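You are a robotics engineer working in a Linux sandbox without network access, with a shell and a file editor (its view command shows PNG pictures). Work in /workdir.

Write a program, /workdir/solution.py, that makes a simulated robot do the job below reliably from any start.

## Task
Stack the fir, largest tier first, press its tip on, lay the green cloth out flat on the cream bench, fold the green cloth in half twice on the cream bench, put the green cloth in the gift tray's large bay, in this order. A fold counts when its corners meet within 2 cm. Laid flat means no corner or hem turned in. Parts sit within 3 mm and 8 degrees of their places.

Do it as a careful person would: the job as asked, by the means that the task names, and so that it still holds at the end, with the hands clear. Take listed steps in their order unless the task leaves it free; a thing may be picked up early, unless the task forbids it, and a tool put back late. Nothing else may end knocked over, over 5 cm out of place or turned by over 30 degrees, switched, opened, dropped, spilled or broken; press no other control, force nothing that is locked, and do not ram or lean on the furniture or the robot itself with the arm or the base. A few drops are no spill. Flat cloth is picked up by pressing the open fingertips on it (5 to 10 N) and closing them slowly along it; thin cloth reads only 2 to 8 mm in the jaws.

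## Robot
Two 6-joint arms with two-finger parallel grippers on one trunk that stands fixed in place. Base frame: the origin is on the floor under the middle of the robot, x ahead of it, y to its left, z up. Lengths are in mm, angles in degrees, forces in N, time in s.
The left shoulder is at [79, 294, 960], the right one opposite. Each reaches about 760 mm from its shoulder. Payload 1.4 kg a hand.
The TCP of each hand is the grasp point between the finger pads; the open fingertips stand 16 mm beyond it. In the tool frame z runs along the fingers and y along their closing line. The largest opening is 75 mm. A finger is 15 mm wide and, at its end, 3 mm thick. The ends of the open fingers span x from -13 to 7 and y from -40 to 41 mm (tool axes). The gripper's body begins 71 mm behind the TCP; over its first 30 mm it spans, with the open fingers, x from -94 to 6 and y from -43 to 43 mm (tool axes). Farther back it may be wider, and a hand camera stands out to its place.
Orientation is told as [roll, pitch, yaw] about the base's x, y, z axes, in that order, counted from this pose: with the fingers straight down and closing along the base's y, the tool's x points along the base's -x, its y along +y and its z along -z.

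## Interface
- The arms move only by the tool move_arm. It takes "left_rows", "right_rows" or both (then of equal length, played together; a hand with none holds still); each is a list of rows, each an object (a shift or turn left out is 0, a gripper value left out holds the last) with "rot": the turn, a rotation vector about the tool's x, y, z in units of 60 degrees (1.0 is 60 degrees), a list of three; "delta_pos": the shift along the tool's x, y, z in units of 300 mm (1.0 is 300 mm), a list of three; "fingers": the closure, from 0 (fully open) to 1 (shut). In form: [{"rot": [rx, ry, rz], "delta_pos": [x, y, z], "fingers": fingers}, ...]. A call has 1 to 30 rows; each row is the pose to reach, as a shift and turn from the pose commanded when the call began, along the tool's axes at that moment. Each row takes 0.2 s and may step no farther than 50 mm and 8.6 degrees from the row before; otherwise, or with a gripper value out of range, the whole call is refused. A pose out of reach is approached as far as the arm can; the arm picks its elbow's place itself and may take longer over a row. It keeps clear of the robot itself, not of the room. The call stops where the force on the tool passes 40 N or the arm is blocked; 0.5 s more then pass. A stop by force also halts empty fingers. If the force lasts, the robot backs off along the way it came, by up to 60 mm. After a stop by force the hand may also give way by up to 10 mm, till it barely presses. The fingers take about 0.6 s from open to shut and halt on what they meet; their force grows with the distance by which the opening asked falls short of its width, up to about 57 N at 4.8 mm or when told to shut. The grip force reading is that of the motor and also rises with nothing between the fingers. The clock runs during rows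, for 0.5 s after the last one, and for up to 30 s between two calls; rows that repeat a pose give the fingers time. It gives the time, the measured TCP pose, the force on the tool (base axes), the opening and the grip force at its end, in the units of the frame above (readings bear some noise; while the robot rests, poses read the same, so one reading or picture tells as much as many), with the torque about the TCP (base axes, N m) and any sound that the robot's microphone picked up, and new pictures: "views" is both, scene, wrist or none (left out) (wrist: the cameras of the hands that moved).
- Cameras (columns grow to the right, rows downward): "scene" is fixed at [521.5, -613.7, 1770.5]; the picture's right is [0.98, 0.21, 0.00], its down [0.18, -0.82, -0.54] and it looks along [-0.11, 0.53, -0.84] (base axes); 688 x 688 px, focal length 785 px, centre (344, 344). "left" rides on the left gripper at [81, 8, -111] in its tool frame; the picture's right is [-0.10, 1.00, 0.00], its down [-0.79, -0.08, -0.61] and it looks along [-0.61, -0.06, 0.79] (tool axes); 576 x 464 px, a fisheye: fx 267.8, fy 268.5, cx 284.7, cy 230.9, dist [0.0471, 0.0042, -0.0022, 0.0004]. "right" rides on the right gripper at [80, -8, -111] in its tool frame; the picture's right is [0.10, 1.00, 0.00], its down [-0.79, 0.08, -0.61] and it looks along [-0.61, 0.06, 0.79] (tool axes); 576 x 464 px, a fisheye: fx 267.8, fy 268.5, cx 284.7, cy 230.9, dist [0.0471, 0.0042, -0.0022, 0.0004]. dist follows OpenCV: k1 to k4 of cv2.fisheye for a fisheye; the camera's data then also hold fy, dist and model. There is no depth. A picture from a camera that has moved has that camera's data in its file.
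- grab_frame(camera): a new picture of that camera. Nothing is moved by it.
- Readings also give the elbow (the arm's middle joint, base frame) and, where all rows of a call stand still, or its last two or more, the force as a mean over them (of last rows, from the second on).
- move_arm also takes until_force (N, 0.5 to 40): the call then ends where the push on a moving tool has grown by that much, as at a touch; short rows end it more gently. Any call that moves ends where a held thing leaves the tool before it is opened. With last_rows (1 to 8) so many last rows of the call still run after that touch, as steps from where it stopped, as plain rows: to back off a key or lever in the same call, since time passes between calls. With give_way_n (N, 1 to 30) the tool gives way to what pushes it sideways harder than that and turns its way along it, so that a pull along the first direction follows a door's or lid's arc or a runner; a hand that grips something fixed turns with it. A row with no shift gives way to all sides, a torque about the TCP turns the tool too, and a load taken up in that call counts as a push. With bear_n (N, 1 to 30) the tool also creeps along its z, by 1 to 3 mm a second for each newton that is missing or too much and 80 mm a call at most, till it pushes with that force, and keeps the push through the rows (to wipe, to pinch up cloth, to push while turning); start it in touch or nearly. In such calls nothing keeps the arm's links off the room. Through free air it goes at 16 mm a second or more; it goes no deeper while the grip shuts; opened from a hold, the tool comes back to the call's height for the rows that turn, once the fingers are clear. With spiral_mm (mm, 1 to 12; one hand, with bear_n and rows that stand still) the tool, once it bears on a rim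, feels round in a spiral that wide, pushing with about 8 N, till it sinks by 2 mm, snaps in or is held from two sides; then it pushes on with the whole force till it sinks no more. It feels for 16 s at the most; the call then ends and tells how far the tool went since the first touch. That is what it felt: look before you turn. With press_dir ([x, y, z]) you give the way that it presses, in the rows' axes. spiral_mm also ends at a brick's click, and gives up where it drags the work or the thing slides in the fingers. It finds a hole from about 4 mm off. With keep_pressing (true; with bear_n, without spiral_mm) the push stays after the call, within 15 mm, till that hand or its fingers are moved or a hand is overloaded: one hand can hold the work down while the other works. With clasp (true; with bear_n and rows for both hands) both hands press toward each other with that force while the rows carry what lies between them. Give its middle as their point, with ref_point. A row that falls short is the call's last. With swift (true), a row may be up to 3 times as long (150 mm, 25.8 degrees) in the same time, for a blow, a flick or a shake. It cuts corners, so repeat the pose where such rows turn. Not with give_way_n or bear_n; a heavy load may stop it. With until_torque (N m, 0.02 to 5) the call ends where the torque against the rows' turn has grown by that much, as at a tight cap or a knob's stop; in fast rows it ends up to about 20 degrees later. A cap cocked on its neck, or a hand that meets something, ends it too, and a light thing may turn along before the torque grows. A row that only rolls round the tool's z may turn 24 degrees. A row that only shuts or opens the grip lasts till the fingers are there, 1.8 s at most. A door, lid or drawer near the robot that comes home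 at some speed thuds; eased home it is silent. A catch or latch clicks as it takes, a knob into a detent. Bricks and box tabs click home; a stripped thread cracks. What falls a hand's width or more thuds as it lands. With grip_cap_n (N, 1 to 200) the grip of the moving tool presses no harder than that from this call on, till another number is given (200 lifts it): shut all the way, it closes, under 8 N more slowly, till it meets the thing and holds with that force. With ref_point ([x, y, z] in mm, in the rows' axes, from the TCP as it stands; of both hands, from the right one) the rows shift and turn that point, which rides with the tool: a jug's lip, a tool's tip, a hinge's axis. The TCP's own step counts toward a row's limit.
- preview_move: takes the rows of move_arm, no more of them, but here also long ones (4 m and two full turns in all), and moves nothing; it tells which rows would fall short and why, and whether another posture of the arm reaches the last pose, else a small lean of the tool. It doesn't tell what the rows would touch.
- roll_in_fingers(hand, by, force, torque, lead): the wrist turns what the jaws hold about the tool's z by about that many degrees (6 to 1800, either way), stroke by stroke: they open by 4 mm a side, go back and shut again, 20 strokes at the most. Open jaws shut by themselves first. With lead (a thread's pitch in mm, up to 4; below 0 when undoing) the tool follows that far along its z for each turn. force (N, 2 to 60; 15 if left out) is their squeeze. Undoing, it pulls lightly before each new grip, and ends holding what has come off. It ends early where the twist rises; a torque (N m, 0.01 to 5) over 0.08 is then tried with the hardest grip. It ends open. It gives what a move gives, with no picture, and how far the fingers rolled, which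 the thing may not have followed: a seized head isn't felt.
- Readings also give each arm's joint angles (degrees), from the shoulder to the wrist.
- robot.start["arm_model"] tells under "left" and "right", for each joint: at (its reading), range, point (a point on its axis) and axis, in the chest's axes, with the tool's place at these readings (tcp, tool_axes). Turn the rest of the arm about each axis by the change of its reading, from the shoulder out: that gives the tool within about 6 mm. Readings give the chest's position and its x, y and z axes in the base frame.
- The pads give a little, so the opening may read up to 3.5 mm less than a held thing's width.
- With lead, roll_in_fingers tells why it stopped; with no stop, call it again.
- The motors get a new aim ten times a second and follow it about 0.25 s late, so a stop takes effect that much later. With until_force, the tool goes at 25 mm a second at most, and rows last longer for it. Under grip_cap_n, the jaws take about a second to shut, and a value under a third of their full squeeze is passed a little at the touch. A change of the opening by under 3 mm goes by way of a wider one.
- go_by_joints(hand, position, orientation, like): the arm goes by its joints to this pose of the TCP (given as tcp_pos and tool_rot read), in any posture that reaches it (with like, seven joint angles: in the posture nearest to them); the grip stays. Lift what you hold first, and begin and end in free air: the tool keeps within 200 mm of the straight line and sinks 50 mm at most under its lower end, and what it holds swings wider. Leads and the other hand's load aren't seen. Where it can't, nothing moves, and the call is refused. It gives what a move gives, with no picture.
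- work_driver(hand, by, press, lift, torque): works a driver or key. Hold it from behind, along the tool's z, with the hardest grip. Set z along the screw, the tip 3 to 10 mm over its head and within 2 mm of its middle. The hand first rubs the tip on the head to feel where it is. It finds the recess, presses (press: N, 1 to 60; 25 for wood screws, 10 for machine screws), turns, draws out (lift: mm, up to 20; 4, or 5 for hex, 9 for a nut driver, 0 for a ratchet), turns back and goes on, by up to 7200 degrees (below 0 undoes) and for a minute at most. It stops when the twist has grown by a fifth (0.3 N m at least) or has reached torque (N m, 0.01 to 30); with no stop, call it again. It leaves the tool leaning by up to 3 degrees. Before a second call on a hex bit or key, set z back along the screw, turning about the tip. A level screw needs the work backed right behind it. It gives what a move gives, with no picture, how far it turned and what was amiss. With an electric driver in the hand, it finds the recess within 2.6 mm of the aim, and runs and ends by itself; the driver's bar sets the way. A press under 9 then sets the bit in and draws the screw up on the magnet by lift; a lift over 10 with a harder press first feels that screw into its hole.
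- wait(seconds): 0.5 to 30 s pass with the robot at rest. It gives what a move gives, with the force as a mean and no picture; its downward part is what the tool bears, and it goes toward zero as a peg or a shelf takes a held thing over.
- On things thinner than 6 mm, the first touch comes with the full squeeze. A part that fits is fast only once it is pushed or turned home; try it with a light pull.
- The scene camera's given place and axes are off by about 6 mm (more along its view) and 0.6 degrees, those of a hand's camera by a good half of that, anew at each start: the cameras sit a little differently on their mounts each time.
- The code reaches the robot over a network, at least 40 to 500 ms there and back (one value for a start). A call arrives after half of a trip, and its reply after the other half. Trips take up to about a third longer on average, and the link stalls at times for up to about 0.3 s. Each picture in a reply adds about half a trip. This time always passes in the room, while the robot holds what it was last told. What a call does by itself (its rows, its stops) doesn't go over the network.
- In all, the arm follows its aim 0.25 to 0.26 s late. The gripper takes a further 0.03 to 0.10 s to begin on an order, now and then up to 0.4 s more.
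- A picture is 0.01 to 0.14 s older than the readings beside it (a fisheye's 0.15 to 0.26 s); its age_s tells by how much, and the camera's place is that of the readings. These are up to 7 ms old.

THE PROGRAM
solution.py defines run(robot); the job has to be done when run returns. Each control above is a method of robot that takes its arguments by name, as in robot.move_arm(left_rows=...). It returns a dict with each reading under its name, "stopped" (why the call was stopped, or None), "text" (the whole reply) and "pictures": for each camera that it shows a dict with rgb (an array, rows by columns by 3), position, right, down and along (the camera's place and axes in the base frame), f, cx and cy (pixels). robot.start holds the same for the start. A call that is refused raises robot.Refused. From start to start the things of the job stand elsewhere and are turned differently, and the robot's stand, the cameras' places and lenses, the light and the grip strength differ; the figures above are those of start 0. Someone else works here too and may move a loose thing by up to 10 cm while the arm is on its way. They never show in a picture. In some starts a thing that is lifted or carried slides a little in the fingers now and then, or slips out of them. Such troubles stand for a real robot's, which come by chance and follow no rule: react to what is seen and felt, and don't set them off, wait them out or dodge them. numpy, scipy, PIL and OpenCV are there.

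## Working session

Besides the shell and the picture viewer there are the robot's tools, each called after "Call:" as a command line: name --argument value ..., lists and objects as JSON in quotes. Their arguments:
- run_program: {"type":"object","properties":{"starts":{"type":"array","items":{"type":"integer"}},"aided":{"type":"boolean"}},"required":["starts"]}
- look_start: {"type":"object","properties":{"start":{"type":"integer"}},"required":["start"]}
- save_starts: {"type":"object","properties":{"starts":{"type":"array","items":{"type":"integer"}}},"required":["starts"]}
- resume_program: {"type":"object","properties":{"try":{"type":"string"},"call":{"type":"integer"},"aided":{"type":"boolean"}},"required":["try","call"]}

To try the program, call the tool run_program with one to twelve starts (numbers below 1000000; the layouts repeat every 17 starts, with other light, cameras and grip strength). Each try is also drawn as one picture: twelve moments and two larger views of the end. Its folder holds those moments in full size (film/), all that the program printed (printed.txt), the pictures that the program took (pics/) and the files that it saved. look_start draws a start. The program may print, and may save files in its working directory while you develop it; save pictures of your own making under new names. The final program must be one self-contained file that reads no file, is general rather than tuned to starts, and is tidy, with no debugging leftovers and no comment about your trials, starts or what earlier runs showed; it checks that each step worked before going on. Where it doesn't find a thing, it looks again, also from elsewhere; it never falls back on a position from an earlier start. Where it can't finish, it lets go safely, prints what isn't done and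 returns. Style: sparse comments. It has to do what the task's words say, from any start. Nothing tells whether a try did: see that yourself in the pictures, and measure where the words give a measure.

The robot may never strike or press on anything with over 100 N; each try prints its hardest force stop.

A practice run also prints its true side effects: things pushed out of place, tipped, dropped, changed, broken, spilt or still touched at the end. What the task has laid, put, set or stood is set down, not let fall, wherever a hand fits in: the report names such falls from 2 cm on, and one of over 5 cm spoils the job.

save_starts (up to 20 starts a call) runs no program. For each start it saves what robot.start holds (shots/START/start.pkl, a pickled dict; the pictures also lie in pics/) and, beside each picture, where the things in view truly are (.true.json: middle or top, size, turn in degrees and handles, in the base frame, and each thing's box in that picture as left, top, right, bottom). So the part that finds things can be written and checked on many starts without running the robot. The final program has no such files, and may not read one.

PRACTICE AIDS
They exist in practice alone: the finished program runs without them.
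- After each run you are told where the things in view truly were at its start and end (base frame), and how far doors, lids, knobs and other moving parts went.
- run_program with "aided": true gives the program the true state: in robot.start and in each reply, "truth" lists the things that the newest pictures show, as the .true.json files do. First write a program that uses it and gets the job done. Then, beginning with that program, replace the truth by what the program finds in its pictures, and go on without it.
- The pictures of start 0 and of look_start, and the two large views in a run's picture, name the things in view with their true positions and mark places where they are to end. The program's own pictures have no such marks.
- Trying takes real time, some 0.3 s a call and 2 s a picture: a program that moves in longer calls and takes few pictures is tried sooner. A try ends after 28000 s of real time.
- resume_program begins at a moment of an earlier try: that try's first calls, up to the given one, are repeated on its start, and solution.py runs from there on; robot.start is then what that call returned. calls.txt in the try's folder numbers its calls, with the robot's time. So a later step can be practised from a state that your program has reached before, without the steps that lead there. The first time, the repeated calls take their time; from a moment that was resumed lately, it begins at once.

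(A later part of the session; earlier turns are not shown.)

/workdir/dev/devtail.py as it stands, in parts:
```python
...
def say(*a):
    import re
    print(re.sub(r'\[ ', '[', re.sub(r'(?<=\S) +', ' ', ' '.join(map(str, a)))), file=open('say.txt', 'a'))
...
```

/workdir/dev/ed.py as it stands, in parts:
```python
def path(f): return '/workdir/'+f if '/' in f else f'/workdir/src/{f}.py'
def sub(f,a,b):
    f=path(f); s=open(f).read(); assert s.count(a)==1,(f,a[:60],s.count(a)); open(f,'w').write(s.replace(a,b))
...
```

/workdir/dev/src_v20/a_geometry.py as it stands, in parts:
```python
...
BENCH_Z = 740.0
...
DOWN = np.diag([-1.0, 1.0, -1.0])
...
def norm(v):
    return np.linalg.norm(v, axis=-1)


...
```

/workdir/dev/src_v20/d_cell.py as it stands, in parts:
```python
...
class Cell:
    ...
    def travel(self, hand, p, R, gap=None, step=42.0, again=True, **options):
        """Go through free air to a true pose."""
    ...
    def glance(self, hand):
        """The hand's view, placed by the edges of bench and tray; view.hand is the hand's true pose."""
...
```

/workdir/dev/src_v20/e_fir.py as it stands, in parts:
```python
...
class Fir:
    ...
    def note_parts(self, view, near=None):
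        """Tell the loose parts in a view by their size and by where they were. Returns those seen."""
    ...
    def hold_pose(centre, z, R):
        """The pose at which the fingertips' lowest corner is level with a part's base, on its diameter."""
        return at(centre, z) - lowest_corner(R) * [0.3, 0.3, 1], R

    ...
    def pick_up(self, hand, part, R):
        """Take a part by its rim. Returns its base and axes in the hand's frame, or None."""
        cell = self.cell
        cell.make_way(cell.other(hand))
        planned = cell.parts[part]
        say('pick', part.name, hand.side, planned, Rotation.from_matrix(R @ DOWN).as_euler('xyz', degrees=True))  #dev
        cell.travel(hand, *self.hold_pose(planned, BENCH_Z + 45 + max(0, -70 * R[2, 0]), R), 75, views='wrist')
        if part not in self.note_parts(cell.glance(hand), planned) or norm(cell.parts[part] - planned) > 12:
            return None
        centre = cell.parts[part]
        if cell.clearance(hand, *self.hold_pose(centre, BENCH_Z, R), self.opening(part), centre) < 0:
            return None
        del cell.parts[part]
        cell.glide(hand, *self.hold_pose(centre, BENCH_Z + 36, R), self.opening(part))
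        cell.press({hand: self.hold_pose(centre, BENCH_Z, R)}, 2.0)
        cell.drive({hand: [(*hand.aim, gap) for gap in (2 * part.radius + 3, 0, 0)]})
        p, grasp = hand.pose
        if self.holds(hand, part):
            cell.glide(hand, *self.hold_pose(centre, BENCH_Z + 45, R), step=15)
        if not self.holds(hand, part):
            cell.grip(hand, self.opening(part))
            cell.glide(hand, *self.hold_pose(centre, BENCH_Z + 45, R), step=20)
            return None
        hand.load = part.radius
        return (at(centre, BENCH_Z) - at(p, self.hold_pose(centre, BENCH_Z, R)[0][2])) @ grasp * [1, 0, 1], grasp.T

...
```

```bash
cd /workdir; cat src/h_cloth.py
```

```text
# --------------------------------------------------------------- the cloth

NEAREST = 214.0  # the least x at which the fingers clear the robot's platform
OVERHANG = 29.0
NIP_OFF_EDGE = 8.0
NIP_OFF_HEM = 50.0
CREASE_BITE = 18.0
CREASE_SLANT = 12.0  # with more, the hand's camera would brush the fir


class Cloth:
    """Flattens the cloth, folds it twice and lays it into the tray."""

    def __init__(self, cell):
        self.cell = cell
        self.size, self.height = CLOTH_SIZE, 1.0
        self.sheet = self.doubted = None

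    def note(self, views, expected):
        """Take the cloth's shape from some views. Returns the points of its outline where it is hidden, or None."""
        outline = find_outline(views, self.cell.bench, BENCH_Z + self.height)
        if outline is None:
            return None
        beyond = at(outline + 5 * outward_normals(outline), BENCH_Z + self.height)
        hidden = np.all([view.sample(view.blind, beyond) for view in views], 0)
        self.sheet = Sheet(outline, ~hidden & self.cell.on_bench(outline, 3 + self.height), self.size, expected)
        seen(self, views[-1]); say('hidden', hidden.sum())  #dev
        return outline[hidden]

    def look(self, expected=None):
        """Find the cloth with the scene camera or, once it is thick, from straight above. The hands look at what stays hidden."""
        cell = self.cell
        points = cell.bench_points() if expected is None else at(
            place(expected, grid(-self.size / 2 - 45, self.size / 2 + 60, 30).reshape(-1, 2)), BENCH_Z)
        views = [cell.peer(expected) if self.height > 5 else cell.overlook(points)]
        hidden = self.note(views, expected)
        for spot in place(cell.bench, [[-50, 250], [-50, 0], [0, -280]]):
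            if hidden is not None and len(hidden) < min(10 * self.height, 22):
                return
            views.append(cell.peer(spot if hidden is None else hidden[cdist(hidden, hidden).sum(1).argmin()]))
            say('NOTE peer')  #dev
            hidden = self.note(views, expected)
        if hidden is None:
            raise Failed('the cloth was not found')

    def still_there(self, view):
        """Whether a hand's view has the cloth where it was. A doubt that a fresh look did not bear out is dropped."""
        middle = self.sheet.frame[:2]
        there = self.sheet.shows_in(view) or self.doubted is not None and norm(middle - self.doubted) < 6
        self.doubted = None if there else middle
        return there

    def has_room(self, frame, size, margin):
        """Whether a flat sheet would lie on the bench, clear of the tray."""
        hems = place(frame, sides(box(size), 40, 0)[0])
        return (self.cell.on_bench(hems, margin).all()
                and (np.abs(local(self.cell.tray, hems)) - TRAY_SIZE / 2).max(1).min() > margin + 18)

    def places(self, ideal, middle, size):
        """A few frames near an ideal one from which a sheet, its middle so far along, has room."""
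        shifts = np.array([[x, y, yaw] for x in range(-40, 101, 10) for y in range(-120, 201, 20) for yaw in (-12, 0, 12)], float)
        found = []
        for frame in ideal + shifts[np.argsort(norm(shifts * [1, 0.5, 3]))]:
            if all(norm((frame - other) * [1, 0.6, 2.5]) > 28 for other in found) and self.has_room(ahead(frame, middle), size, 20):
                found.append(frame)
        return found[:10]

    def flatten(self):
        self.cell.note_tray(self.cell.overlook(self.cell.bench_points()))
        self.look()
        before, stretched = np.inf, 0
        for attempt in range(12):
            depth, normal = self.sheet.flap()
            lack = np.tile(self.size, 2) - self.sheet.hems
            if depth < 14 + 2 * np.clip(attempt - 2, 0, 4):
                if lack.max() < 10 + 6 * stretched and (self.size - self.sheet.measured).max() < 12:
                    return
                if stretched < 2 and self.stretch(np.roll(self.sheet.corners, -lack.argmax(), 0)[:2], lack.max()):
                    stretched += 1
                    continue
                # A hem is turned in or pleated. Of the two that it may be, the farther one was not draped last.
                normal = heading(wrap(self.sheet.frame[2] + 90 * lack.argmax(), 180))
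            if attempt < 11:
                step('d')  #dev
                self.drape(normal, shake=depth > max(0.6 * before, 40) and normal[0] < -0.6)
            before = depth
        raise Failed('the cloth does not lie flat')

    def stretch(self, corners, lack):
        """Pull a rucked hem taut by its corners. Tells whether the hands reach them."""
        spots = self.sheet.spots(13, 3)
        pins = spots[cdist(corners, spots).argmin(1)]
        ways = finger_ways(self.cell, np.linspace(pins, pins + (lack / 2 + 7) * unit(pins - pins.mean(0)), 4, axis=1))
        say('NOTE', 'stretch%d' % lack, bool(ways))  #dev
        if ways:
            self.tow(ways, [self.sheet.frame] * 4, 5)
        return bool(ways)

    def drape(self, normal, shake):
        """Let one side hang over the near edge, held by two fingers, so that it falls open, and draw it up again."""
        cell = self.cell
        edge = cell.bench[0] - BENCH_SIZE[0] / 2
        nearest = NEAREST + max(0, *(hand.bias[0] - 3 for hand in cell.hands))
        yaw = wrap(bearing(-normal))
        yaw -= np.clip(yaw, -12, 12)
        for attempt, offset in enumerate((0, 0, -30, 30, 0, -60)):
            frame, size, corners = self.sheet.facing(yaw)
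            spots, yaw = self.sheet.spots(24, 5), frame[2]
            pins = spots[cdist(corners[1:3], spots).argmin(1)]
            hold = np.array([*pins.mean(0), yaw + wrap(bearing(pins[1] - pins[0]) - 90 - yaw)])
            front, side = local(frame, hold)
            spread = np.clip(size[1] + 9 - norm(corners[2] - corners[1]), 6, 20) * unit(pins - hold[:2]) / 2
            ways = None
            for y in (125, 150, 100, 175, 70) if abs(hold[2]) < 20 + 3 * attempt else ():
                frames = stages(hold, np.array([max(edge + 22, nearest + 4 * max(attempt - 1, 0)), y + side, 0.0]),
                                np.array([max(edge + 20, 255) + size[0] / 2 + front, y + side, hold[2] - yaw]))
                ways = finger_ways(cell, carried(pins, frames) + np.linspace(0, spread, len(frames), axis=1))
                say('drape', hold, y, spread[0], bool(ways))  #dev
                if ways:
                    break
            if not ways:
                yaw += self.shift(hold, np.array([edge - local(hold, self.sheet.outline)[:, 0].min() + 5, 125 + offset + side, 0.0]))
            elif self.tow(ways, frames, 10, frames[:, 0].argmin(), shake):
                return
        raise Failed('the hands cannot take hold of the cloth')

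    def shift(self, frame, goal):
        """Slide the cloth under a finger or two, so that a frame on it comes nearer to a goal. Returns the turn made."""
        cell, sheet = self.cell, self.sheet
        mass, ring = sheet.spots(0, 30), sheet.outline - 28 * outward_normals(sheet.outline)
        spots = sheet.spots(22, 8)
        spots = spots[np.unique(cdist(np.vstack([sheet.corners, ring[::35]]), spots).argmin(1))]
        start = np.array([*mass.mean(0), frame[2]])
        end = np.array([*place(goal, local(frame, start)), goal[2]])
        most = np.clip(end[2] - start[2], -95, 95)
        for count, share, swing in ((2, most / (end[2] - start[2] + 1e-9) if abs(most) > 10 else 1, most), (2, 1, most / 2), (1, 1, 0)):
            frames = stages(start, start + [*share * (end - start)[:2], swing])
            tracks = [track for track in carried(spots, frames) if cell.on_bench(track, 15).all() and track[:, 0].min() > NEAREST]
            moved = carried(mass, frames)
            options = sorted((option for option in itertools.combinations(tracks, count) if count == 1 or norm(option[0][0] - option[1][0]) > 130),
                             key=lambda option: strain(moved, option))
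            for option in options[:40]:
                ways = finger_ways(cell, option)
                if ways:
                    say('shift', frames[0], frames[-1], [local(sheet.frame, t[0]) for t in option], 'strain', round(strain(moved, option)), round(strain(moved, options[0])))  #dev
                    return swing * self.tow(ways, frames, 7)
        raise Failed('the cloth is out of reach')

    def tow(self, ways, frames, force, halt=0, shake=False):
        """Move the cloth through some frames under the shut fingers, and look at it. Tells whether it was there."""
        expected = self.sheet.frame
        there = self.approach({hand: (*way[0], 0) for hand, way in ways.items()})
        if there:
            reached = frames[self.slide(ways, force, halt, shake)]
            self.leave(ways)
            expected = np.array([*place(reached, local(frames[0], expected)), expected[2] + reached[2] - frames[0][2]])
        self.look(expected)
        return there

    def slide(self, ways, force, halt, shake):
        """Bear on the cloth along some ways, with a halt or a shake at one pose. Returns the index of the pose reached."""
        aims = self.cell.press({hand: way[0] for hand, way in ways.items()}, force)
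        offsets = {hand: aims[hand][0] - way[0][0] for hand, way in ways.items()}
        last = min(map(len, ways.values())) - 1
        for k, end in itertools.pairwise([*range(0, halt, 3), *range(halt, last, 3), last]):
            if shake and k == halt:
                say('NOTE shake')  #dev
                self.cell.drive({hand: [(hand.aim[0] + [x, 0, 0], hand.aim[1], 0) for x in [70, 70, 0, 0] * 3 + [0] * 4]
                                 for hand in ways}, swift=True)
            legs = {hand: way[k:end + 1] for hand, way in ways.items()}
            go = self.cell.follow if end < last else self.proceed
            if not go({hand: [hand.pushing(p + offsets[hand], R, force, unit(p - q)) for (q, _), (p, R) in zip(leg, leg[1:])]
                       for hand, leg in legs.items()}, step=15, rest=2):
                # Cloth that hangs over the edge would fall if let go, so a finger that has dug in only eases off.
                offsets = {hand: (offset[2] + 2 * (hand.force[2] > force)) * UP for hand, offset in offsets.items()}
                say('NOTE jam')  #dev
                continue
            lags = {hand: leg[-1][0] - hand.pose[0] for hand, leg in legs.items() if offsets[hand][2] < HOVER}
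            say('   lags', list(lags.values()))  #dev
            for hand, lag in lags.items():
                # Too much push does no harm, too little loses the cloth. A finger that has lost it drags on the bench.
                lack = 0.35 * (force - hand.force[2]) + 0.3 * (lag[2] + offsets[hand][2])
                level = offsets[hand] + 0.5 * (lag - np.mean(list(lags.values()), 0) * (len(lags) - 1))
                offsets[hand] = at(np.clip(level, -12, 12), offsets[hand][2] - np.clip(lack, -0.3 if hand.force[2] < force + 10 else -1.5, 2.5))
            if len(lags) > 1 and end != halt and max(map(norm, lags.values())) > 24:
                offsets[max(lags, key=lambda hand: norm(lags[hand]))] = HOVER * UP
        return np.argmin(sum(norm([p for p, _ in way] - hand.pose[0]) for hand, way in ways.items()))

    def fold_hanging(self):
        """Lift the cloth by the line of the crease, so that the halves hang together, and lay it on its side."""
        for force in (9, 10, 11, 12, 13):
            frame, (length, width), corners = self.sheet.facing(0)
            folded, ends = np.array([length / 2, width]), corners.reshape(2, 2, 2).mean(1)
            start = np.array([*ends.mean(0), bearing(ends[1] - ends[0]) - 90])
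            goals = self.places(np.array([360, frame[1], 0]), length / 4 - 10, folded)
            plan = length < width and plan_hoist(self.cell, along(*ends[::-1], 999, 22), start, goals, length / 2 - 15)
            if not plan:
                goal = self.places(np.array([420, 0, 0]), 0, sorted(self.size))[0]
                self.shift(frame, goal + [0, 0, np.copysign(90, frame[2]) * (length > width)])
            elif not self.pinch(plan[0], force):
                self.look(self.sheet.frame)
                if self.sheet.flap()[0] > 25:
                    self.flatten()
            else:
                crease = self.carry(*plan[1])
                self.size, self.height = folded, 3.0
                self.look(ahead([*crease, 0], length / 4 - 10))
                self.check_fold()
                return
        raise Failed('the hands cannot take hold of the cloth')

    def check_fold(self):
        """Layers that are askew or fall short show as an outline of the wrong size or with a corner missing."""
        say('NOTE', 'chk%+d%+d,%d' % (*(self.sheet.measured - self.size), self.sheet.flap()[0]))  #dev
        if np.abs(self.sheet.measured - self.size).max() > 28 or self.sheet.flap()[0] > 40:
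            raise Failed('the corners of the fold do not meet')
        self.size = self.sheet.size = self.sheet.measured

    def off_edge(self, point):
        """How far a point is beyond the bench's left edge."""
        return local(self.cell.bench, point)[1] - BENCH_SIZE[1] / 2

    def edge_grip(self, spot, yaw):
        """Position, slope and slant for the left hand where a line from a spot crosses the left edge, or None."""
        cell = self.cell
        p = at(spot + (self.off_edge(spot) - NIP_OFF_EDGE) * heading(yaw), BENCH_Z + 1)
        for slope, slant in itertools.product((20, 26, 32), (45, 52, 38)):
            R = bite(-90, slope, slant)
            balls = hand_balls(p, R, 60)
            if (all(slack('left', *cell.left.as_read(q, R)) > 3 and cell.clearance(cell.left, q, R, 60, alone=True) > 3
                    for q in (p, p + 30 * UP, at(p - 55 * R[:, 2], p[2])))
                    and block_gap(balls[norm(balls[:, :3] - p) > 45], (cell.bench, BENCH_SIZE, 0, BENCH_Z)) > 2):
                return p, slope, slant
        return None

    def push(self, finger, goal):
        """Slide and turn the cloth under one finger, from one frame to another."""
        frames = stages(finger, (finger + 3 * goal) / 4, goal)
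        ways = finger_ways(self.cell, [frames[:, :2]], frames[:, 2] - finger[2])
        say('push', finger, goal, bool(ways))  #dev
        if not ways:
            raise Failed('the cloth is out of reach')
        return self.tow(ways, frames, 5)

    def clamp(self, hand, tip, R, least):
        """Bring the upper finger down on the lower one, which stays at a point. Tells whether flat layers are held."""
        self.proceed({hand: [jaw_pose(tip, R, gap) for gap in np.linspace(hand.gap, 0, int(hand.gap / 5) + 1)[1:]]}, rest=3)
        say('PINCH', [hand.width]); wrist(self.cell, hand, 'in')  #dev
        return least < hand.width < 6

    def nip(self, p, R):
        """Scoop up what hangs over the edge with the left hand's lower finger, and clamp it."""
        cell, hand = self.cell, self.cell.left

        def way(*places):
            return [jaw_pose(p - at(out * unit(R[:2, 2]), -rise), R, 60) for out, rise in places]

        cell.travel(hand, *way((45, 40))[0], views='wrist')
        view = cell.glance(hand)
        stash(cell, 'edge', view)  #dev
        if not self.still_there(view):
            return False
        cell.follow({hand: way((62, 0), (55, -33), (3, -33))}, step=14, rest=1)
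        cell.follow({hand: way((4, -20), (10, -9), (10, 1), (0, 1))}, step=7, rest=1)
        wrist(cell, hand, 'in')  #dev
        if self.clamp(hand, p + 2 * UP, R, 1.5):
            return True
        cell.follow({hand: way((0, 1), (3, -33), (55, -33), (55, 50))}, step=7)
        return False

    def take_end(self):
        """Slide the strip's left end out over the bench's edge and take both its layers."""
        for attempt in range(12):
            frame, _, corners = self.sheet.facing(-90)
            hem, across = unit(corners[3] - corners[2]), -NIP_OFF_HEM * perp(heading(frame[2]))
            if self.off_edge(corners[3]) < -5 or not attempt:
                length = norm(corners[3] - corners[2])
            spot = corners[2] + length * hem + across
            grip, short = self.edge_grip(spot, frame[2]), OVERHANG - self.off_edge(spot)
            say('edge', spot, frame, length, round(short), grip)  #dev
            if abs(frame[2] + 90) > 10 or not grip:
                self.shift(frame, np.array([440, min(frame[1], 150), -90]))
            elif abs(short) > 3 + attempt / 4:
                # A long tow straightens the strip, so it is measured again before its end goes out of sight.
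                finger = ahead(frame, max(OVERHANG, OVERHANG - short) + 22 - length / 2)
                self.push(finger, finger + [0, short - OVERHANG - 14 if short > 75 else short + np.sign(short), 0])
            elif self.nip(grip[0], bite(-90, *grip[1:])):
                return *grip, local(frame, grip[0]) - local(frame, spot) - [0, NIP_OFF_HEM]
            else:
                self.look(self.sheet.frame)
        raise Failed('the cloth cannot be taken at the edge')

    def fold_over(self):
        """Take the strip's left end and lay it on its right end."""
        hand = self.cell.left
        p, slope, slant, (inward, aside) = self.take_end()
        frame, size, corners = self.sheet.facing(-90)
        yaw = frame[2]
        q = at(place([*corners[2], yaw], [-inward, aside - 2]), p[2])
        forward, span = unit(q - p), norm(q - p)
        say('grip', inward, aside, q)  #dev
        knots = [(p + 0.13 * span * forward + 0.15 * span * UP, slope + 20), ((p + q) / 2 + 0.42 * span * UP, 90)]
        knots += [(q + a * forward + b * UP, angle) for a, b, angle in ((-27, 75, 130), (-5, 45, 140), (0, 14, 145))]
        way = [(spot, bite(yaw, angle, slant - 90 - yaw)) for spot, angle in knots]
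        self.proceed({hand: way}, step=10, rest=2)
        q, R = way[-1]
        wrist(self.cell, hand, 'down')  #dev
        self.let_go(hand, [(q + a * forward + b * UP, R) for a, b in ((0, 4), (20, 6), (42, 10), (50, 70))], 16)
        self.size, self.height = size * [0.5, 1] - [5, 0], 9.0
        self.look(ahead([*corners[1:3].mean(0), yaw], -self.size[0] / 2))
        self.check_fold()

    def let_go(self, hand, way, gap):
        """Open the jaws a little and draw them out from under the cloth."""
        self.proceed({hand: [(*pose, gap) for pose in tilted_way(hand, way)]}, step=10)

    def swing_round(self, frame, goals):
        """Draw the packet round to one of some goals under a finger, set where the bench's friction does not twist it."""
        mass, spots = self.sheet.spots(0, 15), self.sheet.spots(26, 8)
        crushing = np.maximum(45 - self.size[0] / 2 - local(frame, spots)[:, 0], 0)
        options = []
        for goal in goals:
            frames = arc(frame, goal)
            drag = unit(carried(mass, frames[:2])[:, 1] - mass)
            torque = np.abs(dot(mass - spots[:, None], perp(drag)).mean(1))
            cost = torque + crushing - 0.2 * (spots - mass.mean(0)) @ unit(drag.mean(0)) + 0.1 * norm(goal - goals.mean(0))
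            options.append((cost.min(), spots[cost.argmin()], frames))
        for cost, spot, frames in sorted(options, key=lambda option: option[0]):
            ways = finger_ways(self.cell, [carried(spot, frames)], frames[:, 2] - frame[2])
            if ways:
                say('swing', frame, frames[-1], local(frame, spot), round(cost), [h.side for h in ways])  #dev
                return (frames[-1, 2] - frame[2]) * self.tow(ways, frames, 5)
        raise Failed('the cloth is out of reach')

    @staticmethod
    def crease_way(nose, slope):
        """The right hand before the bulge, under it, lifting it, and shut on it."""
        entry, rise = max(slope, 28), max(35 - slope, 5)
        return [jaw_pose(at(ahead(nose, s), BENCH_Z + z), bite(nose[2], angle, CREASE_SLANT, 90), gap) for s, z, angle, gap in
                ((-16, 3, entry, 55), (CREASE_BITE, 3, entry, 55), (CREASE_BITE, rise, slope, 55), (CREASE_BITE, rise, slope, 0))]

    def take_crease(self, nose, slope):
        """Lift the bulge of the second crease on the right hand's lower finger, and clamp it."""
        cell, hand = self.cell, self.cell.right
        way = self.crease_way(nose, slope)
        if not self.approach({hand: way[0]}):
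            return False
        offset = (cell.press({hand: way[0][:2]}, 2)[hand][0] - way[0][0]) * UP
        before, under, lifted, shut = ((p + offset, R, gap) for p, R, gap in way)
        self.proceed({hand: [before, before, under, under, under, lifted]}, step=3, swing=3)
        if self.clamp(hand, *shut[:2], 1.1):
            return True
        cell.follow({hand: [lifted, under, before, (before[0] + HOVER * UP, before[1])]}, step=7)
        return False

    def haul(self, nose, slope, bay):
        """Draw the packet low over the rim, so that it never hangs, and let go of it on the bay's floor."""
        hand = self.cell.right
        start, aside = local(bay, hand.pose[0])
        rim, end = BAY_SIZE / 2, CREASE_BITE - self.size[0] / 2 - 9
        way = []
        for s in np.linspace(start, end, 21)[1:]:
            share = np.interp(s, [rim, start], [0, 1])
            z = np.interp(s, [end, end + 40, rim - 50, rim + 30, start - 30, start], [19, 39, 52, 52, 25, 18])
            way.append((at(place(bay, [s, share ** 2 * (aside + 24) - 24]), BENCH_Z + z),
                        bite(bay[2] + share * (nose[2] - bay[2]), np.interp(s, [end, end + 60, start - 120, start], [66, 60, 50, slope]), CREASE_SLANT, 90)))
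        way = tilted_way(hand, way)
        self.proceed({hand: way}, step=12, rest=2)
        self.let_go(hand, [(at(ahead(bay, end - back), BENCH_Z + z), way[-1][1]) for back, z in ((0, 22), (13, 39), (25, 63), (30, 100))], 24)

    def pack(self):
        """Turn the packet's second crease toward the tray, take it there and draw it into the large bay."""
        cell = self.cell
        bay, yaw, slope = np.array([*place(cell.tray, BAY_CENTRE), cell.tray[2] + 90]), -90.0, 17.0
        yaw, slope = VAR.get('pack', (yaw, slope))  #dev
        for _ in range(10):
            say('NOTE', 'bay%d' % np.abs(local(bay, self.sheet.outline)).max())  #dev
            if np.abs(local(bay, self.sheet.outline)).max() < BAY_SIZE / 2 + 7:
                return self.check_fold()
            frame, _, corners = self.sheet.facing(yaw)
            # Toward the first crease the bulge's inner loop lies close to its outer one.
            nose, yaw = at(corners[[0, 3]].mean(0) - 20 * perp(heading(frame[2])), frame[2]), frame[2]
            distance, aside = local(bay, nose)
            say('nose', nose, distance, aside)  #dev
            if distance < 30:
                self.push(ahead(nose, 45), at(place(bay, [40 - self.size[0] / 2, -24]), bay[2]))
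            elif not (abs(yaw - bay[2]) < 20 and distance > 190 and abs(aside + 20) < 70
                      and all(cell.right.reaches(*pose[:2]) and cell.clearance(cell.right, *pose, alone=True) > 8 for pose in self.crease_way(nose, slope))):
                halfway = abs(yaw - bay[2]) > 110
                spots = place(bay, grid([405, -50], [470 + 40 * halfway, 31], 20).reshape(-1, 2))
                yaw += self.swing_round(frame, at(spots, bay[2] + halfway * (yaw - bay[2]) / 2))
            elif self.take_crease(nose, slope):
                self.haul(nose, slope, bay)
                self.look(bay)
            else:
                # Steeper jaws reach farther over the bulge, but draw its upper layers along.
                slope = min(slope + 8, 60)
                self.look(self.sheet.frame)
        raise Failed('the cloth is not in the bay')

    def approach(self, poses):
        """Bring the hands over some poses (position, rotation, gap). Tells whether they see the cloth where it was."""
        cell = self.cell
        cell.make_way(cell.other(next(iter(poses))))
        for hand, (p, R, gap) in poses.items():
            cell.warm_up(hand)
            if not cell.travel(hand, p + HOVER * UP, R, gap, views='wrist'):
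                return False
            view = cell.glance(hand)
            stash(cell, 'hover', view, outline=self.sheet.outline, gripper=np.packbits(view.gripper))  #dev
            if not self.still_there(view):
                return False
        return True

    def leave(self, hands):
        self.cell.follow({hand: tilted_way(hand, [(at(hand.pose[0], BENCH_Z + z), hand.pose[1]) for z in (5, 20, 35, 50)])[1:]
                          for hand in hands}, step=16)

    def pinch(self, poses, force):
        """Gather a ridge of cloth in each hand."""
        if not self.approach({hand: (*pose, PINCH_GAP) for hand, pose in poses.items()}):
            return False
        aims = self.cell.press(poses, force)
        # Unless both fingertips bear alike, one drags the cloth along and the ridge forms off the middle.
        for _ in range(5):
            torques = {hand: hand.torque @ R[:, 0] for hand, (_, R) in aims.items()}
            say('   torques', np.array(list(torques.values())) * 100)  #dev
            if max(map(abs, torques.values())) < 0.08:
                break
            aims = {hand: (p, R @ turn([2.5 * torques[hand], 0, 0])) for hand, (p, R) in aims.items()}
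            self.cell.follow({hand: [hand.pushing(*pose, force)] for hand, pose in aims.items()}, rest=2)
        # The hands draw apart a little, so that the ridge between them forms taut and straight.
        middle = np.mean([p for p, _ in poses.values()], 0)
        self.proceed({hand: [(*hand.pushing(p + 3 * t * unit(p - middle), R, force), (1 - t) * PINCH_GAP) for t in np.arange(1, 9) / 8]
                      for hand, (p, R) in aims.items()}, rest=1)
        say('PINCH', [hand.width for hand in poses])  #dev
        if all(hand.width > HELD_WIDTH for hand in poses):
            return True
        self.proceed({hand: [(p + 5 * UP, R), (p + 5 * UP, R, 25)] for hand, (p, R) in poses.items()}, rest=1)
        self.leave(poses)
        return False

    def proceed(self, ways, **options):
        """Follow some ways, going on after a stop or two. Tells whether the hands got to their ends."""
        for _ in range(3):
            if self.cell.follow(ways, **options):
                return True
            done = np.argmin(np.sum([[norm(p - hand.pose[0]) + sum(abs(g - hand.width) for g in gap) for p, _, *gap in way]
                                     for hand, way in ways.items()], 0))
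            ways = {hand: way[min(done + 1, len(way) - 1):] for hand, way in ways.items()}
        return False

    def carry(self, up, down, away):
        """Hoist the pinched cloth, lay it down and let go. Returns where its crease lies."""
        self.proceed(up, step=24, rest=4)
        snap(self, 'top')  #dev
        self.proceed(down, step=16, rest=1)
        snap(self, 'landed')  #dev
        ends = {hand: way[-1] for hand, way in down.items()}
        self.proceed({hand: [(p + (2 + 8 * abs(R[2, 1])) * UP, R, 16)] for hand, (p, R) in ends.items()}, rest=2)
        self.proceed(away, step=10)
        return np.mean([p[:2] for p, _ in ends.values()], 0)
```

```bash
cd /workdir; python3 - <<'E'
import sys; sys.path.insert(0,'dev')
from ed import *
sub('e_fir','''        planned = cell.parts[part]
        say('pick', part.name, hand.side, planned, Rotation.from_matrix(R @ DOWN).as_euler('xyz', degrees=True))  #dev
        cell.travel(hand, *self.hold_pose(planned, BENCH_Z + 45 + max(0, -70 * R[2, 0]), R), 75, views='wrist')
        if part not in self.note_parts(cell.glance(hand), planned) or norm(cell.parts[part] - planned) > 12:
            return None
        centre = cell.parts[part]
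''','''        centre = cell.parts[part]
        say('pick', part.name, hand.side, centre, Rotation.from_matrix(R @ DOWN).as_euler('xyz', degrees=True))  #dev
        for limit in (30, 12):
            planned = centre
            cell.travel(hand, *self.hold_pose(planned, BENCH_Z + 45 + max(0, -70 * R[2, 0]), R), 75, views='wrist')
            if part not in self.note_parts(cell.glance(hand), planned) or norm(cell.parts[part] - planned) > limit:
                return None
            centre = cell.parts[part]
            if norm(centre - planned) < 12:
                break
''')
E
grep -n "STOP\|stop\|jam" runs/063_start185/say.txt | head; cat runs/063_start185/say.txt | grep -n "STEP"; cat src/d_cell.py
```

```text
85:  . 49 r t 109.8 n 0 [705.6 9.4 777.2] e [0. 0. 0.] F [-7.3 -3.7 12.1] w 71.5 stopped (right hand): the force on the tool passed its limit at 47 N (the readings are from after the stop); the commanded pose is now the measured one {'stops so far': '1, the hardest at 47 N'}
86:  . 50 r t 113.5 n 14 [361.6 -299.2 991.3] e [3. 0.7 3.5] F [-2.2 0.3 -1.3] w 71.5 {'stops so far': '1, the hardest at 47 N'}
93:  . 52 r t 118.7 n 0 [359.7 -300.2 985.2] e [-0.3 -0.1 0.2] F [2.2 0.2 0.7] w 71.5 {'stops so far': '1, the hardest at 47 N'}
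94:  . 53 r t 122.8 n 16 [727.5 -27.7 786.1] e [-0.6 -2.1 0.9] F [-3.3 -1.1 0.6] w 0.0 {'stops so far': '1, the hardest at 47 N'}
97:  . 54 r t 125.0 n 5 [728.7 -26.5 749.8] e [0.6 -0.9 1.8] F [-4.5 -1.6 1.3] w 0.0 {'stops so far': '1, the hardest at 47 N'}
98:  . 55 r t 127.0 n 6 [727.3 -25.6 739.4] e [3.1 1.7 6.5] F [-1.4 -1.1 4. ] w 0.0 {'stops so far': '1, the hardest at 47 N'}
99:  . 56 r t 130.2 n 12 [706.4 14.1 742.1] e [3.2 -1.9 1.2] F [3.9 0.6 -0.1] w 0.0 {'stops so far': '1, the hardest at 47 N'}
100:  . 57 r t 131.6 n 3 [708.1 8.3 784.3] e [0.6 -0.3 -0.7] F [0.5 -0.1 -1.6] w 0.0 {'stops so far': '1, the hardest at 47 N'}
101:  . 58 r t 135.3 n 14 [359.6 -298. 985.4] e [-0.3 2.1 0.2] F [3. -0.6 0.8] w 0.0 {'stops so far': '1, the hardest at 47 N'}
108:  . 60 l t 142.9 n 16 [684. 36.9 845.2] e [-3.3 -0.8 2.8] F [-4. 1.4 0.2] w 75.0 {'stops so far': '1, the hardest at 47 N'}
1:STEP r
12:STEP b
305:STEP c
311:STEP d
395:STEP d
466:STEP d
542:STEP f
617:STEP g
682:STEP p
# ------------------------------------------------------- moving and looking

class Cell:
    """The robot and what it knows of the bench."""

    def __init__(self, robot):
        self.robot = robot
        self.left, self.right = Hand('left', robot.start), Hand('right', robot.start)
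        self.hands = self.left, self.right
        self.camera = View(robot.start['pictures']['scene'])
        self.bench = self.tray = self.post = None
        self.parts = {}
        self.heard = ''

    def other(self, hand):
        return self.right if hand is self.left else self.left

    def drive(self, tracks, **options):
        """Play rows of (position, rotation, gap), given as read. Tells whether they ran to the end."""
        views = options.pop('views', None)
        # A picture is older than its readings, so the arms rest before it.
        count = max(len(track) for track in tracks.values()) + 2 * bool(views)
        for first in range(0, count, 30):
            rows = {}
            for hand, track in tracks.items():
                p0, R0 = hand.aim
                track = (track + track[-1:] * count)[first:min(first + 30, count)]
                rows[hand.side + '_rows'] = [
                    {'delta_pos': (R0.T @ (p + R @ TCP - p0 - R0 @ TCP) / 300).tolist(),
                     'rot': (turn_of(R0.T @ R) / 60).tolist(),
                     'fingers': float(np.clip(1 - gap / 75, 0, 1))} for p, R, gap in track]
                hand.aim, hand.gap = track[-1][:2], track[-1][2]
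            if views and first + 30 >= count:
                options['views'] = views
            self.reply = self.robot.move_arm(**rows, **options)
            self.heard += self.reply.get('heard', '')
            cut = bool(self.reply['stopped']) or 'out of reach' in self.reply['text']
            for hand in self.hands:
                hand.read(self.reply)
                if hand in tracks and cut:
                    hand.aim, hand.adrift = hand.reading, True
            for hand in tracks: trace(self, hand, count, options)  #dev
            if cut:
                return False
        return True

    def follow(self, ways, step=30.0, swing=7.0, rest=0, **options):
        """Move hands together through true poses (position, rotation[, gap]) on straight lines."""
        knots = {}
        for hand, way in ways.items():
            knots[hand] = [(*hand.aim, hand.gap)]
            for p, R, *gap in way:
                knots[hand].append((*hand.as_read(p, R), gap[0] if gap else knots[hand][-1][2]))
        tracks = {hand: [] for hand in ways}
        for legs in zip(*(zip(k, k[1:]) for k in knots.values())):
            rows = max(max(norm(b[0] - a[0]) / step, norm(turn_of(a[1].T @ b[1])) / swing) for a, b in legs)
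            for track, (a, b) in zip(tracks.values(), legs):
                for t in np.linspace(0, 1, max(1, int(np.ceil(rows - 0.1))) + 1)[1:]:
                    track.append((a[0] + t * (b[0] - a[0]), a[1] @ turn(t * turn_of(a[1].T @ b[1])),
                                  a[2] + t * (b[2] - a[2])))
        return self.drive({hand: track + track[-1:] * rest for hand, track in tracks.items()}, **options)

    def glide(self, hand, *pose, **options):
        return self.follow({hand: [pose]}, **options)

    def grip(self, hand, gap, **options):
        return self.drive({hand: [(*hand.aim, gap)] * 2}, **options)

    def clearance(self, hand, p, R, gap, without=None, alone=False):
        """The room that an arm has at a pose, the bench's top aside."""
        links, balls = link_balls(hand.side, p, R), hand_balls(p, R, gap)
        if hand.load:
            balls = np.vstack([balls, [[*at(p[:2] + hand.load * heading(a), p[2]), 2] for a in range(0, 360, 45)]])
        # The robot guards its own body by the pose that it reads.
        read = np.column_stack([p - hand.bias[:3] + (balls[:, :3] - p) @ turn(hand.bias[3:]), balls[:, 3]])
        gaps = [block_gap(balls, PLATFORM) - 5, block_gap(read, PLATFORM) - 12, ball_gap(balls, links[:8])]
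        balls = np.vstack([balls, links[4:]])
        if not alone:
            gaps.append(ball_gap(balls, arm_balls(self.other(hand).side, *self.other(hand).reading, 75)))
        if self.bench is not None:
            gaps.append(BENCH_SIZE[0] / 2 - (local(self.bench, balls)[:, 0] + balls[:, 3]).max())
            gaps.append(tray_gap(balls, self.tray))
        pillars = [(centre, part.radius, BENCH_Z + part.height) for part, centre in self.parts.items()]
        if self.post is not None:
            pillars += [(self.post, *size) for size in FIR_ENVELOPE]
        return min(gaps + [pillar_gap(balls, *pillar) for pillar in pillars if pillar[0] is not without])

    def route(self, hand, p, R, gap):
        """Read poses on a way by the joints, arching as high and wide as it must."""
        start, goal = solve_arm(hand.side, *hand.aim), solve_arm(hand.side, *hand.as_read(p, R))
        t, rng = np.linspace(0, 1, 61)[:, None], np.random.default_rng(0)
        ramp = np.clip(np.minimum(t, 1 - t) * 4, 0, 1)
        rise = np.array([0, -1, 0, 1, 0, 0])
        detours = [(arch * rise, arch * rise) for arch in (0, 6, 12, 20, 30, 42)]
        detours += list(rng.uniform(5, 35, (70, 2, 1)) * rise + rng.normal(0, [12, 5, 18, 8, 15, 20], (70, 2, 6)))
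        best = None
        for rank, (first, last) in enumerate(detours):
            s = np.clip((t - 0.17) / 0.66, 0, 1) if rank else t
            qs = start + s * (goal - start) + ramp * (first + s * (last - first))
            qs[1:-1] = np.clip(qs[1:-1], *(JOINT_RANGE + [-2, 2]).T)
            poses = [pose_arm(hand.side, q)[2] for q in qs]
            room = np.array([min(self.clearance(hand, *pose, max(gap, hand.width)),
                                 lowest(hand_balls(*pose, 75)) - BENCH_Z - 15) for pose in poses[::2]])
            ends = np.minimum(np.where(t[::2, 0] < 0.5, room[0], room[-1]) - 3, 25)
            lack = min((room - ends - ramp[::2, 0] * (25 - ends)).min(), 0)
            if best is None or lack > best[0] + 1:
                best = lack, poses
            if best[0] >= -1 - 0.05 * rank:
                break
        if best[0] < -2: say('   route lack', round(best[0], 1))  #dev
        return best[1]

    def travel(self, hand, p, R, gap=None, step=42.0, again=True, **options):
        """Go through free air to a true pose."""
        gap = hand.gap if gap is None else gap
        if hand.adrift:
            self.restate_aim(hand)
        poses = [hand.aim] + self.route(hand, p, R, gap)[1:]
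        joints = np.abs(np.diff([solve_arm(hand.side, *pose) for pose in poses], axis=0)).max(1)
        cost = np.cumsum([0] + [max(norm(b[0] - a[0]) / step, norm(turn_of(a[1].T @ b[1])) / 8, q / 10, 1e-6)
                                for a, b, q in zip(poses, poses[1:], joints)])
        track = []
        for mark in np.interp(np.linspace(0, cost[-1], int(cost[-1]) + 2)[1:], cost, np.arange(len(cost))):
            i = min(int(mark), len(poses) - 2)
            (pa, Ra), (pb, Rb), t = poses[i], poses[i + 1], mark - i
            track.append((pa + t * (pb - pa), Ra @ turn(t * turn_of(Ra.T @ Rb)), gap))
        return (self.drive({hand: track + track[-1:]}, **options)
                or again and not hand.load and self.travel(hand, p, R, gap, step / 2, False, **options))

    def restate_aim(self, hand):
        """Rows count from the last commanded pose, which is known only roughly after a move was cut short."""
        q = np.clip(solve_arm(hand.side, *hand.aim), *JOINT_RANGE.T)
        p, R = pose_arm(hand.side, q)[2]
        try:
            self.reply = self.robot.go_by_joints(
                hand=hand.side, position=(p + R @ TCP).tolist(),
                orientation=Rotation.from_matrix(R @ DOWN).as_euler('xyz', degrees=True).tolist())
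        except self.robot.Refused:
            say('   RESTATE refused')  #dev
            return
        hand.read(self.reply)
        hand.adrift = bool(self.reply['stopped'])
        hand.aim = hand.reading if hand.adrift else (p, R)
        say('   RESTATE'); trace(self, hand, 0, {})  #dev

    def hide_robot(self, view, hands):
        """Mark what the platform and these arms cover in a view."""
        view = view.posed(view.t, view.R)
        shape = view.blind.shape
        rays = view.rays(grid([1.5, 1.5], shape, 4)[..., ::-1])
        hidden = screened(view.t, view.t + rays, np.vstack([hand.balls for hand in hands]))
        frame, size, low, high = PLATFORM
        ends = [(at(frame[:2] + k * (size / 2 + 6), z) - view.t) / (rays + 1e-9) for k, z in ((-1, low), (1, high))]
        hidden |= np.maximum(np.minimum(*ends).max(-1), 0) < np.maximum(*ends).min(-1)
        view.blind = view.blind | (cv2.resize(np.uint8(hidden), shape[::-1], interpolation=cv2.INTER_NEAREST) > 0)
        return view

    def picture(self, camera):
        """The picture that came with the last move, else a new one."""
        picture = self.reply['pictures'].pop(camera, None)
        return picture or self.robot.grab_frame(camera=camera)['pictures'][camera]

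    def glance(self, hand):
        """The hand's view, placed by the edges of bench and tray; view.hand is the hand's true pose."""
        view, (p, R) = hand.eye(self.picture(hand.side)), hand.reading
        twist, cov = hand.error(p, R)
        view.blind = self.hide_robot(view.moved(twist, p), [self.other(hand)]).blind
        points, inward = room_edges(view, self.bench, self.tray)(self.bench, self.tray)
        blind = view.blind | view.gripper | (cv2.dilate(np.uint8(view.green > 0.15), np.ones((7, 7))) > 0)

        def draw(x):
            trial = view.moved(twist + x, p)
            return trial.project(points), trial.normals(points, inward)

        for doubt in (0, 1):
            cov = cov + doubt * np.diag(np.square([10, 10, 10, 1.5, 1.5, 1.5]))
            x, info, matched = fit_edges(view.grey, blind, draw, cov, 25, noise=1.5)
            shown = (~pick(blind, draw(x)[0])).sum()
            found = matched.sum() >= max(15 + 25 * doubt, (0.55 + 0.2 * doubt) * shown)
            if found:
                break
        say('   glance' + '?' * doubt, hand.side, matched.sum(), '/', shown, 'twist', twist, 'x', x, 'sd', np.sqrt(np.diag(cov))[:3], np.sqrt(np.diag(np.linalg.inv(np.linalg.inv(cov) + info)))[:3])  #dev
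        if not found:
            x = np.zeros(6)
        else:
            own = np.linalg.inv(info + 1e-4 * np.eye(6))
            hand.learn(twist + x + own @ np.linalg.solve(cov, x), own, afresh=doubt)
        view = view.moved(twist + x, p)
        view.hand = p + (twist + x)[:3], turn((twist + x)[3:]) @ R
        return view

    def stand_aside(self, hand, points):
        """Take an arm out of the scene camera's view of some points."""
        def hidden(balls):
            return screened(self.camera.t, points, balls).mean()

        outward, here = np.sign(SHOULDER[hand.side][1]), hand.pose[0]
        options = []
        for swing in (-25, 0, 25, 50, 75):
            for radius, z, lean in ((215, 985.0, 8), (300, 985.0, 8), (330, 1150.0, 40)):
                p = at(SHOULDER[hand.side][:2] + radius * heading(outward * swing), z)
                R = attitude(outward * swing, lean)
                options.append((hidden(arm_balls(hand.side, p, R, 75)) + 1e-6 * norm(p - here) - 1e-5 * min(swing, 0), p, R))
        least, p, R = min(options, key=lambda option: option[0])
        if hidden(hand.balls) > least:
            self.travel(hand, p, R)

    def make_way(self, hand):
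        """Draw an arm back over its own side."""
        outward = np.sign(SHOULDER[hand.side][1])
        p = hand.pose[0]
        if outward * p[1] < 270 or p[2] < 950:
            self.travel(hand, at(SHOULDER[hand.side][:2] + 215 * heading(outward * 25), 985.0), attitude(outward * 25, 8))

    def overlook(self, points):
        """The scene camera's view, with the arms clear of some points."""
        for hand in self.hands:
            self.stand_aside(hand, points)
        self.reply = {'pictures': {}}
        view = View(self.picture('scene')).posed(self.camera.t, self.camera.R)
        return self.hide_robot(view, self.hands)

    def peer(self, spot):
        """The nearer hand's view straight down at a spot."""
        hand = self.left if spot[1] > 0 else self.right
        self.warm_up(hand)
        self.make_way(self.other(hand))
        radial = bearing(spot[:2] - SHOULDER[hand.side][:2])
        for short, twist in itertools.product((0, 60, -60, 130, 200, 300, 400), (0, 50, -50, 95, -95)):
            R = attitude(radial + twist, bearing([360, short * heading(twist)[0]]) - 16)
            p = at(spot[:2] - short * heading(radial), BENCH_Z + 360) - R @ [100, 0, -127]
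            if slack(hand.side, *hand.roughly(p, R)) > 5 and self.clearance(hand, p, R, 75) > 20:
                self.travel(hand, p, R, 75, views='wrist')
                break
        view = self.glance(hand)
        view.blind = view.blind | view.gripper
        return view

    def bench_points(self):
        return at(place(self.bench, grid(-BENCH_SIZE / 2 + 20, BENCH_SIZE / 2, 45).reshape(-1, 2)), BENCH_Z)

    def on_bench(self, points, margin=0.0):
        return (np.abs(local(self.bench, points)) < BENCH_SIZE / 2 - margin).all(-1)

    def learn_room(self):
        """Find bench and tray, then let both hands find themselves over them."""
        for far in (800, 500, 650):
            room = find_room(self.overlook(at(grid([200, -500], [far, 500], 50).reshape(-1, 2), BENCH_Z)))
            if room:
                break
        else:
            raise Failed('the bench and the tray were not found')
        self.camera, self.bench, self.tray = room
        say('room', self.bench, self.tray)  #dev

    def note_tray(self, view):
        """Follow the tray, and the fir in it, if the scene camera shows that it has been moved."""
        tray = find_tray(view, self.bench)
        say('   tray', None if tray is None else tray - self.tray)  #dev
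        if tray is not None and norm((tray - self.tray) * [1, 1, 3]) > 4:
            self.post = None if self.post is None else place(tray, local(self.tray, self.post))
            self.tray = tray

    def warm_up(self, hand):
        """First fixes of a hand's true pose, from high above."""
        outward = np.sign(SHOULDER[hand.side][1])
        for x, y, z, yaw in ((410, 200, 980, 0), (380, 140, 900, -35), (410, 260, 940, 25), (370, 120, 980, -20)):
            if len(hand.fixes) >= 2:
                return
            self.make_way(self.other(hand))
            self.travel(hand, np.array([x, outward * y, z + 30.0 * (outward < 0)]), attitude(outward * yaw, 14), 75, views='wrist')
            self.glance(hand)
        if not hand.fixes:
            raise Failed(f'the {hand.side} camera does not see the bench')

    def press(self, poses, force):
        """Lower hands onto what lies at their poses and bear on it. Returns the poses that do so."""
        self.follow({hand: [(p + 7 * UP, R)] for hand, (p, R) in poses.items()}, step=14, rest=2)
        free = {hand: 0.6 * hand.force[2] for hand in poses}
        aims = {hand: (p + (p - hand.pose[0]) * [0.6, 0.6, 0], R) for hand, (p, R) in poses.items()}
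        for _ in range(6):
            self.follow({hand: [hand.pushing(*aims[hand], force)] for hand in poses}, step=5, rest=2)
            if self.reply['stopped']:
                return {hand: (at(p, hand.pose[0][2] + 1), R) for hand, (p, R) in aims.items()}
            lack = {hand: 0.4 * (aims[hand][0][2] - hand.pose[0][2]) + 0.35 * (force + free[hand] - hand.force[2])
                    for hand in poses}
            if all(abs(depth) < 0.5 + 0.06 * force for depth in lack.values()):
                break
            aims = {hand: (p - lack[hand] * UP, R) for hand, (p, R) in aims.items()}
        return aims
```

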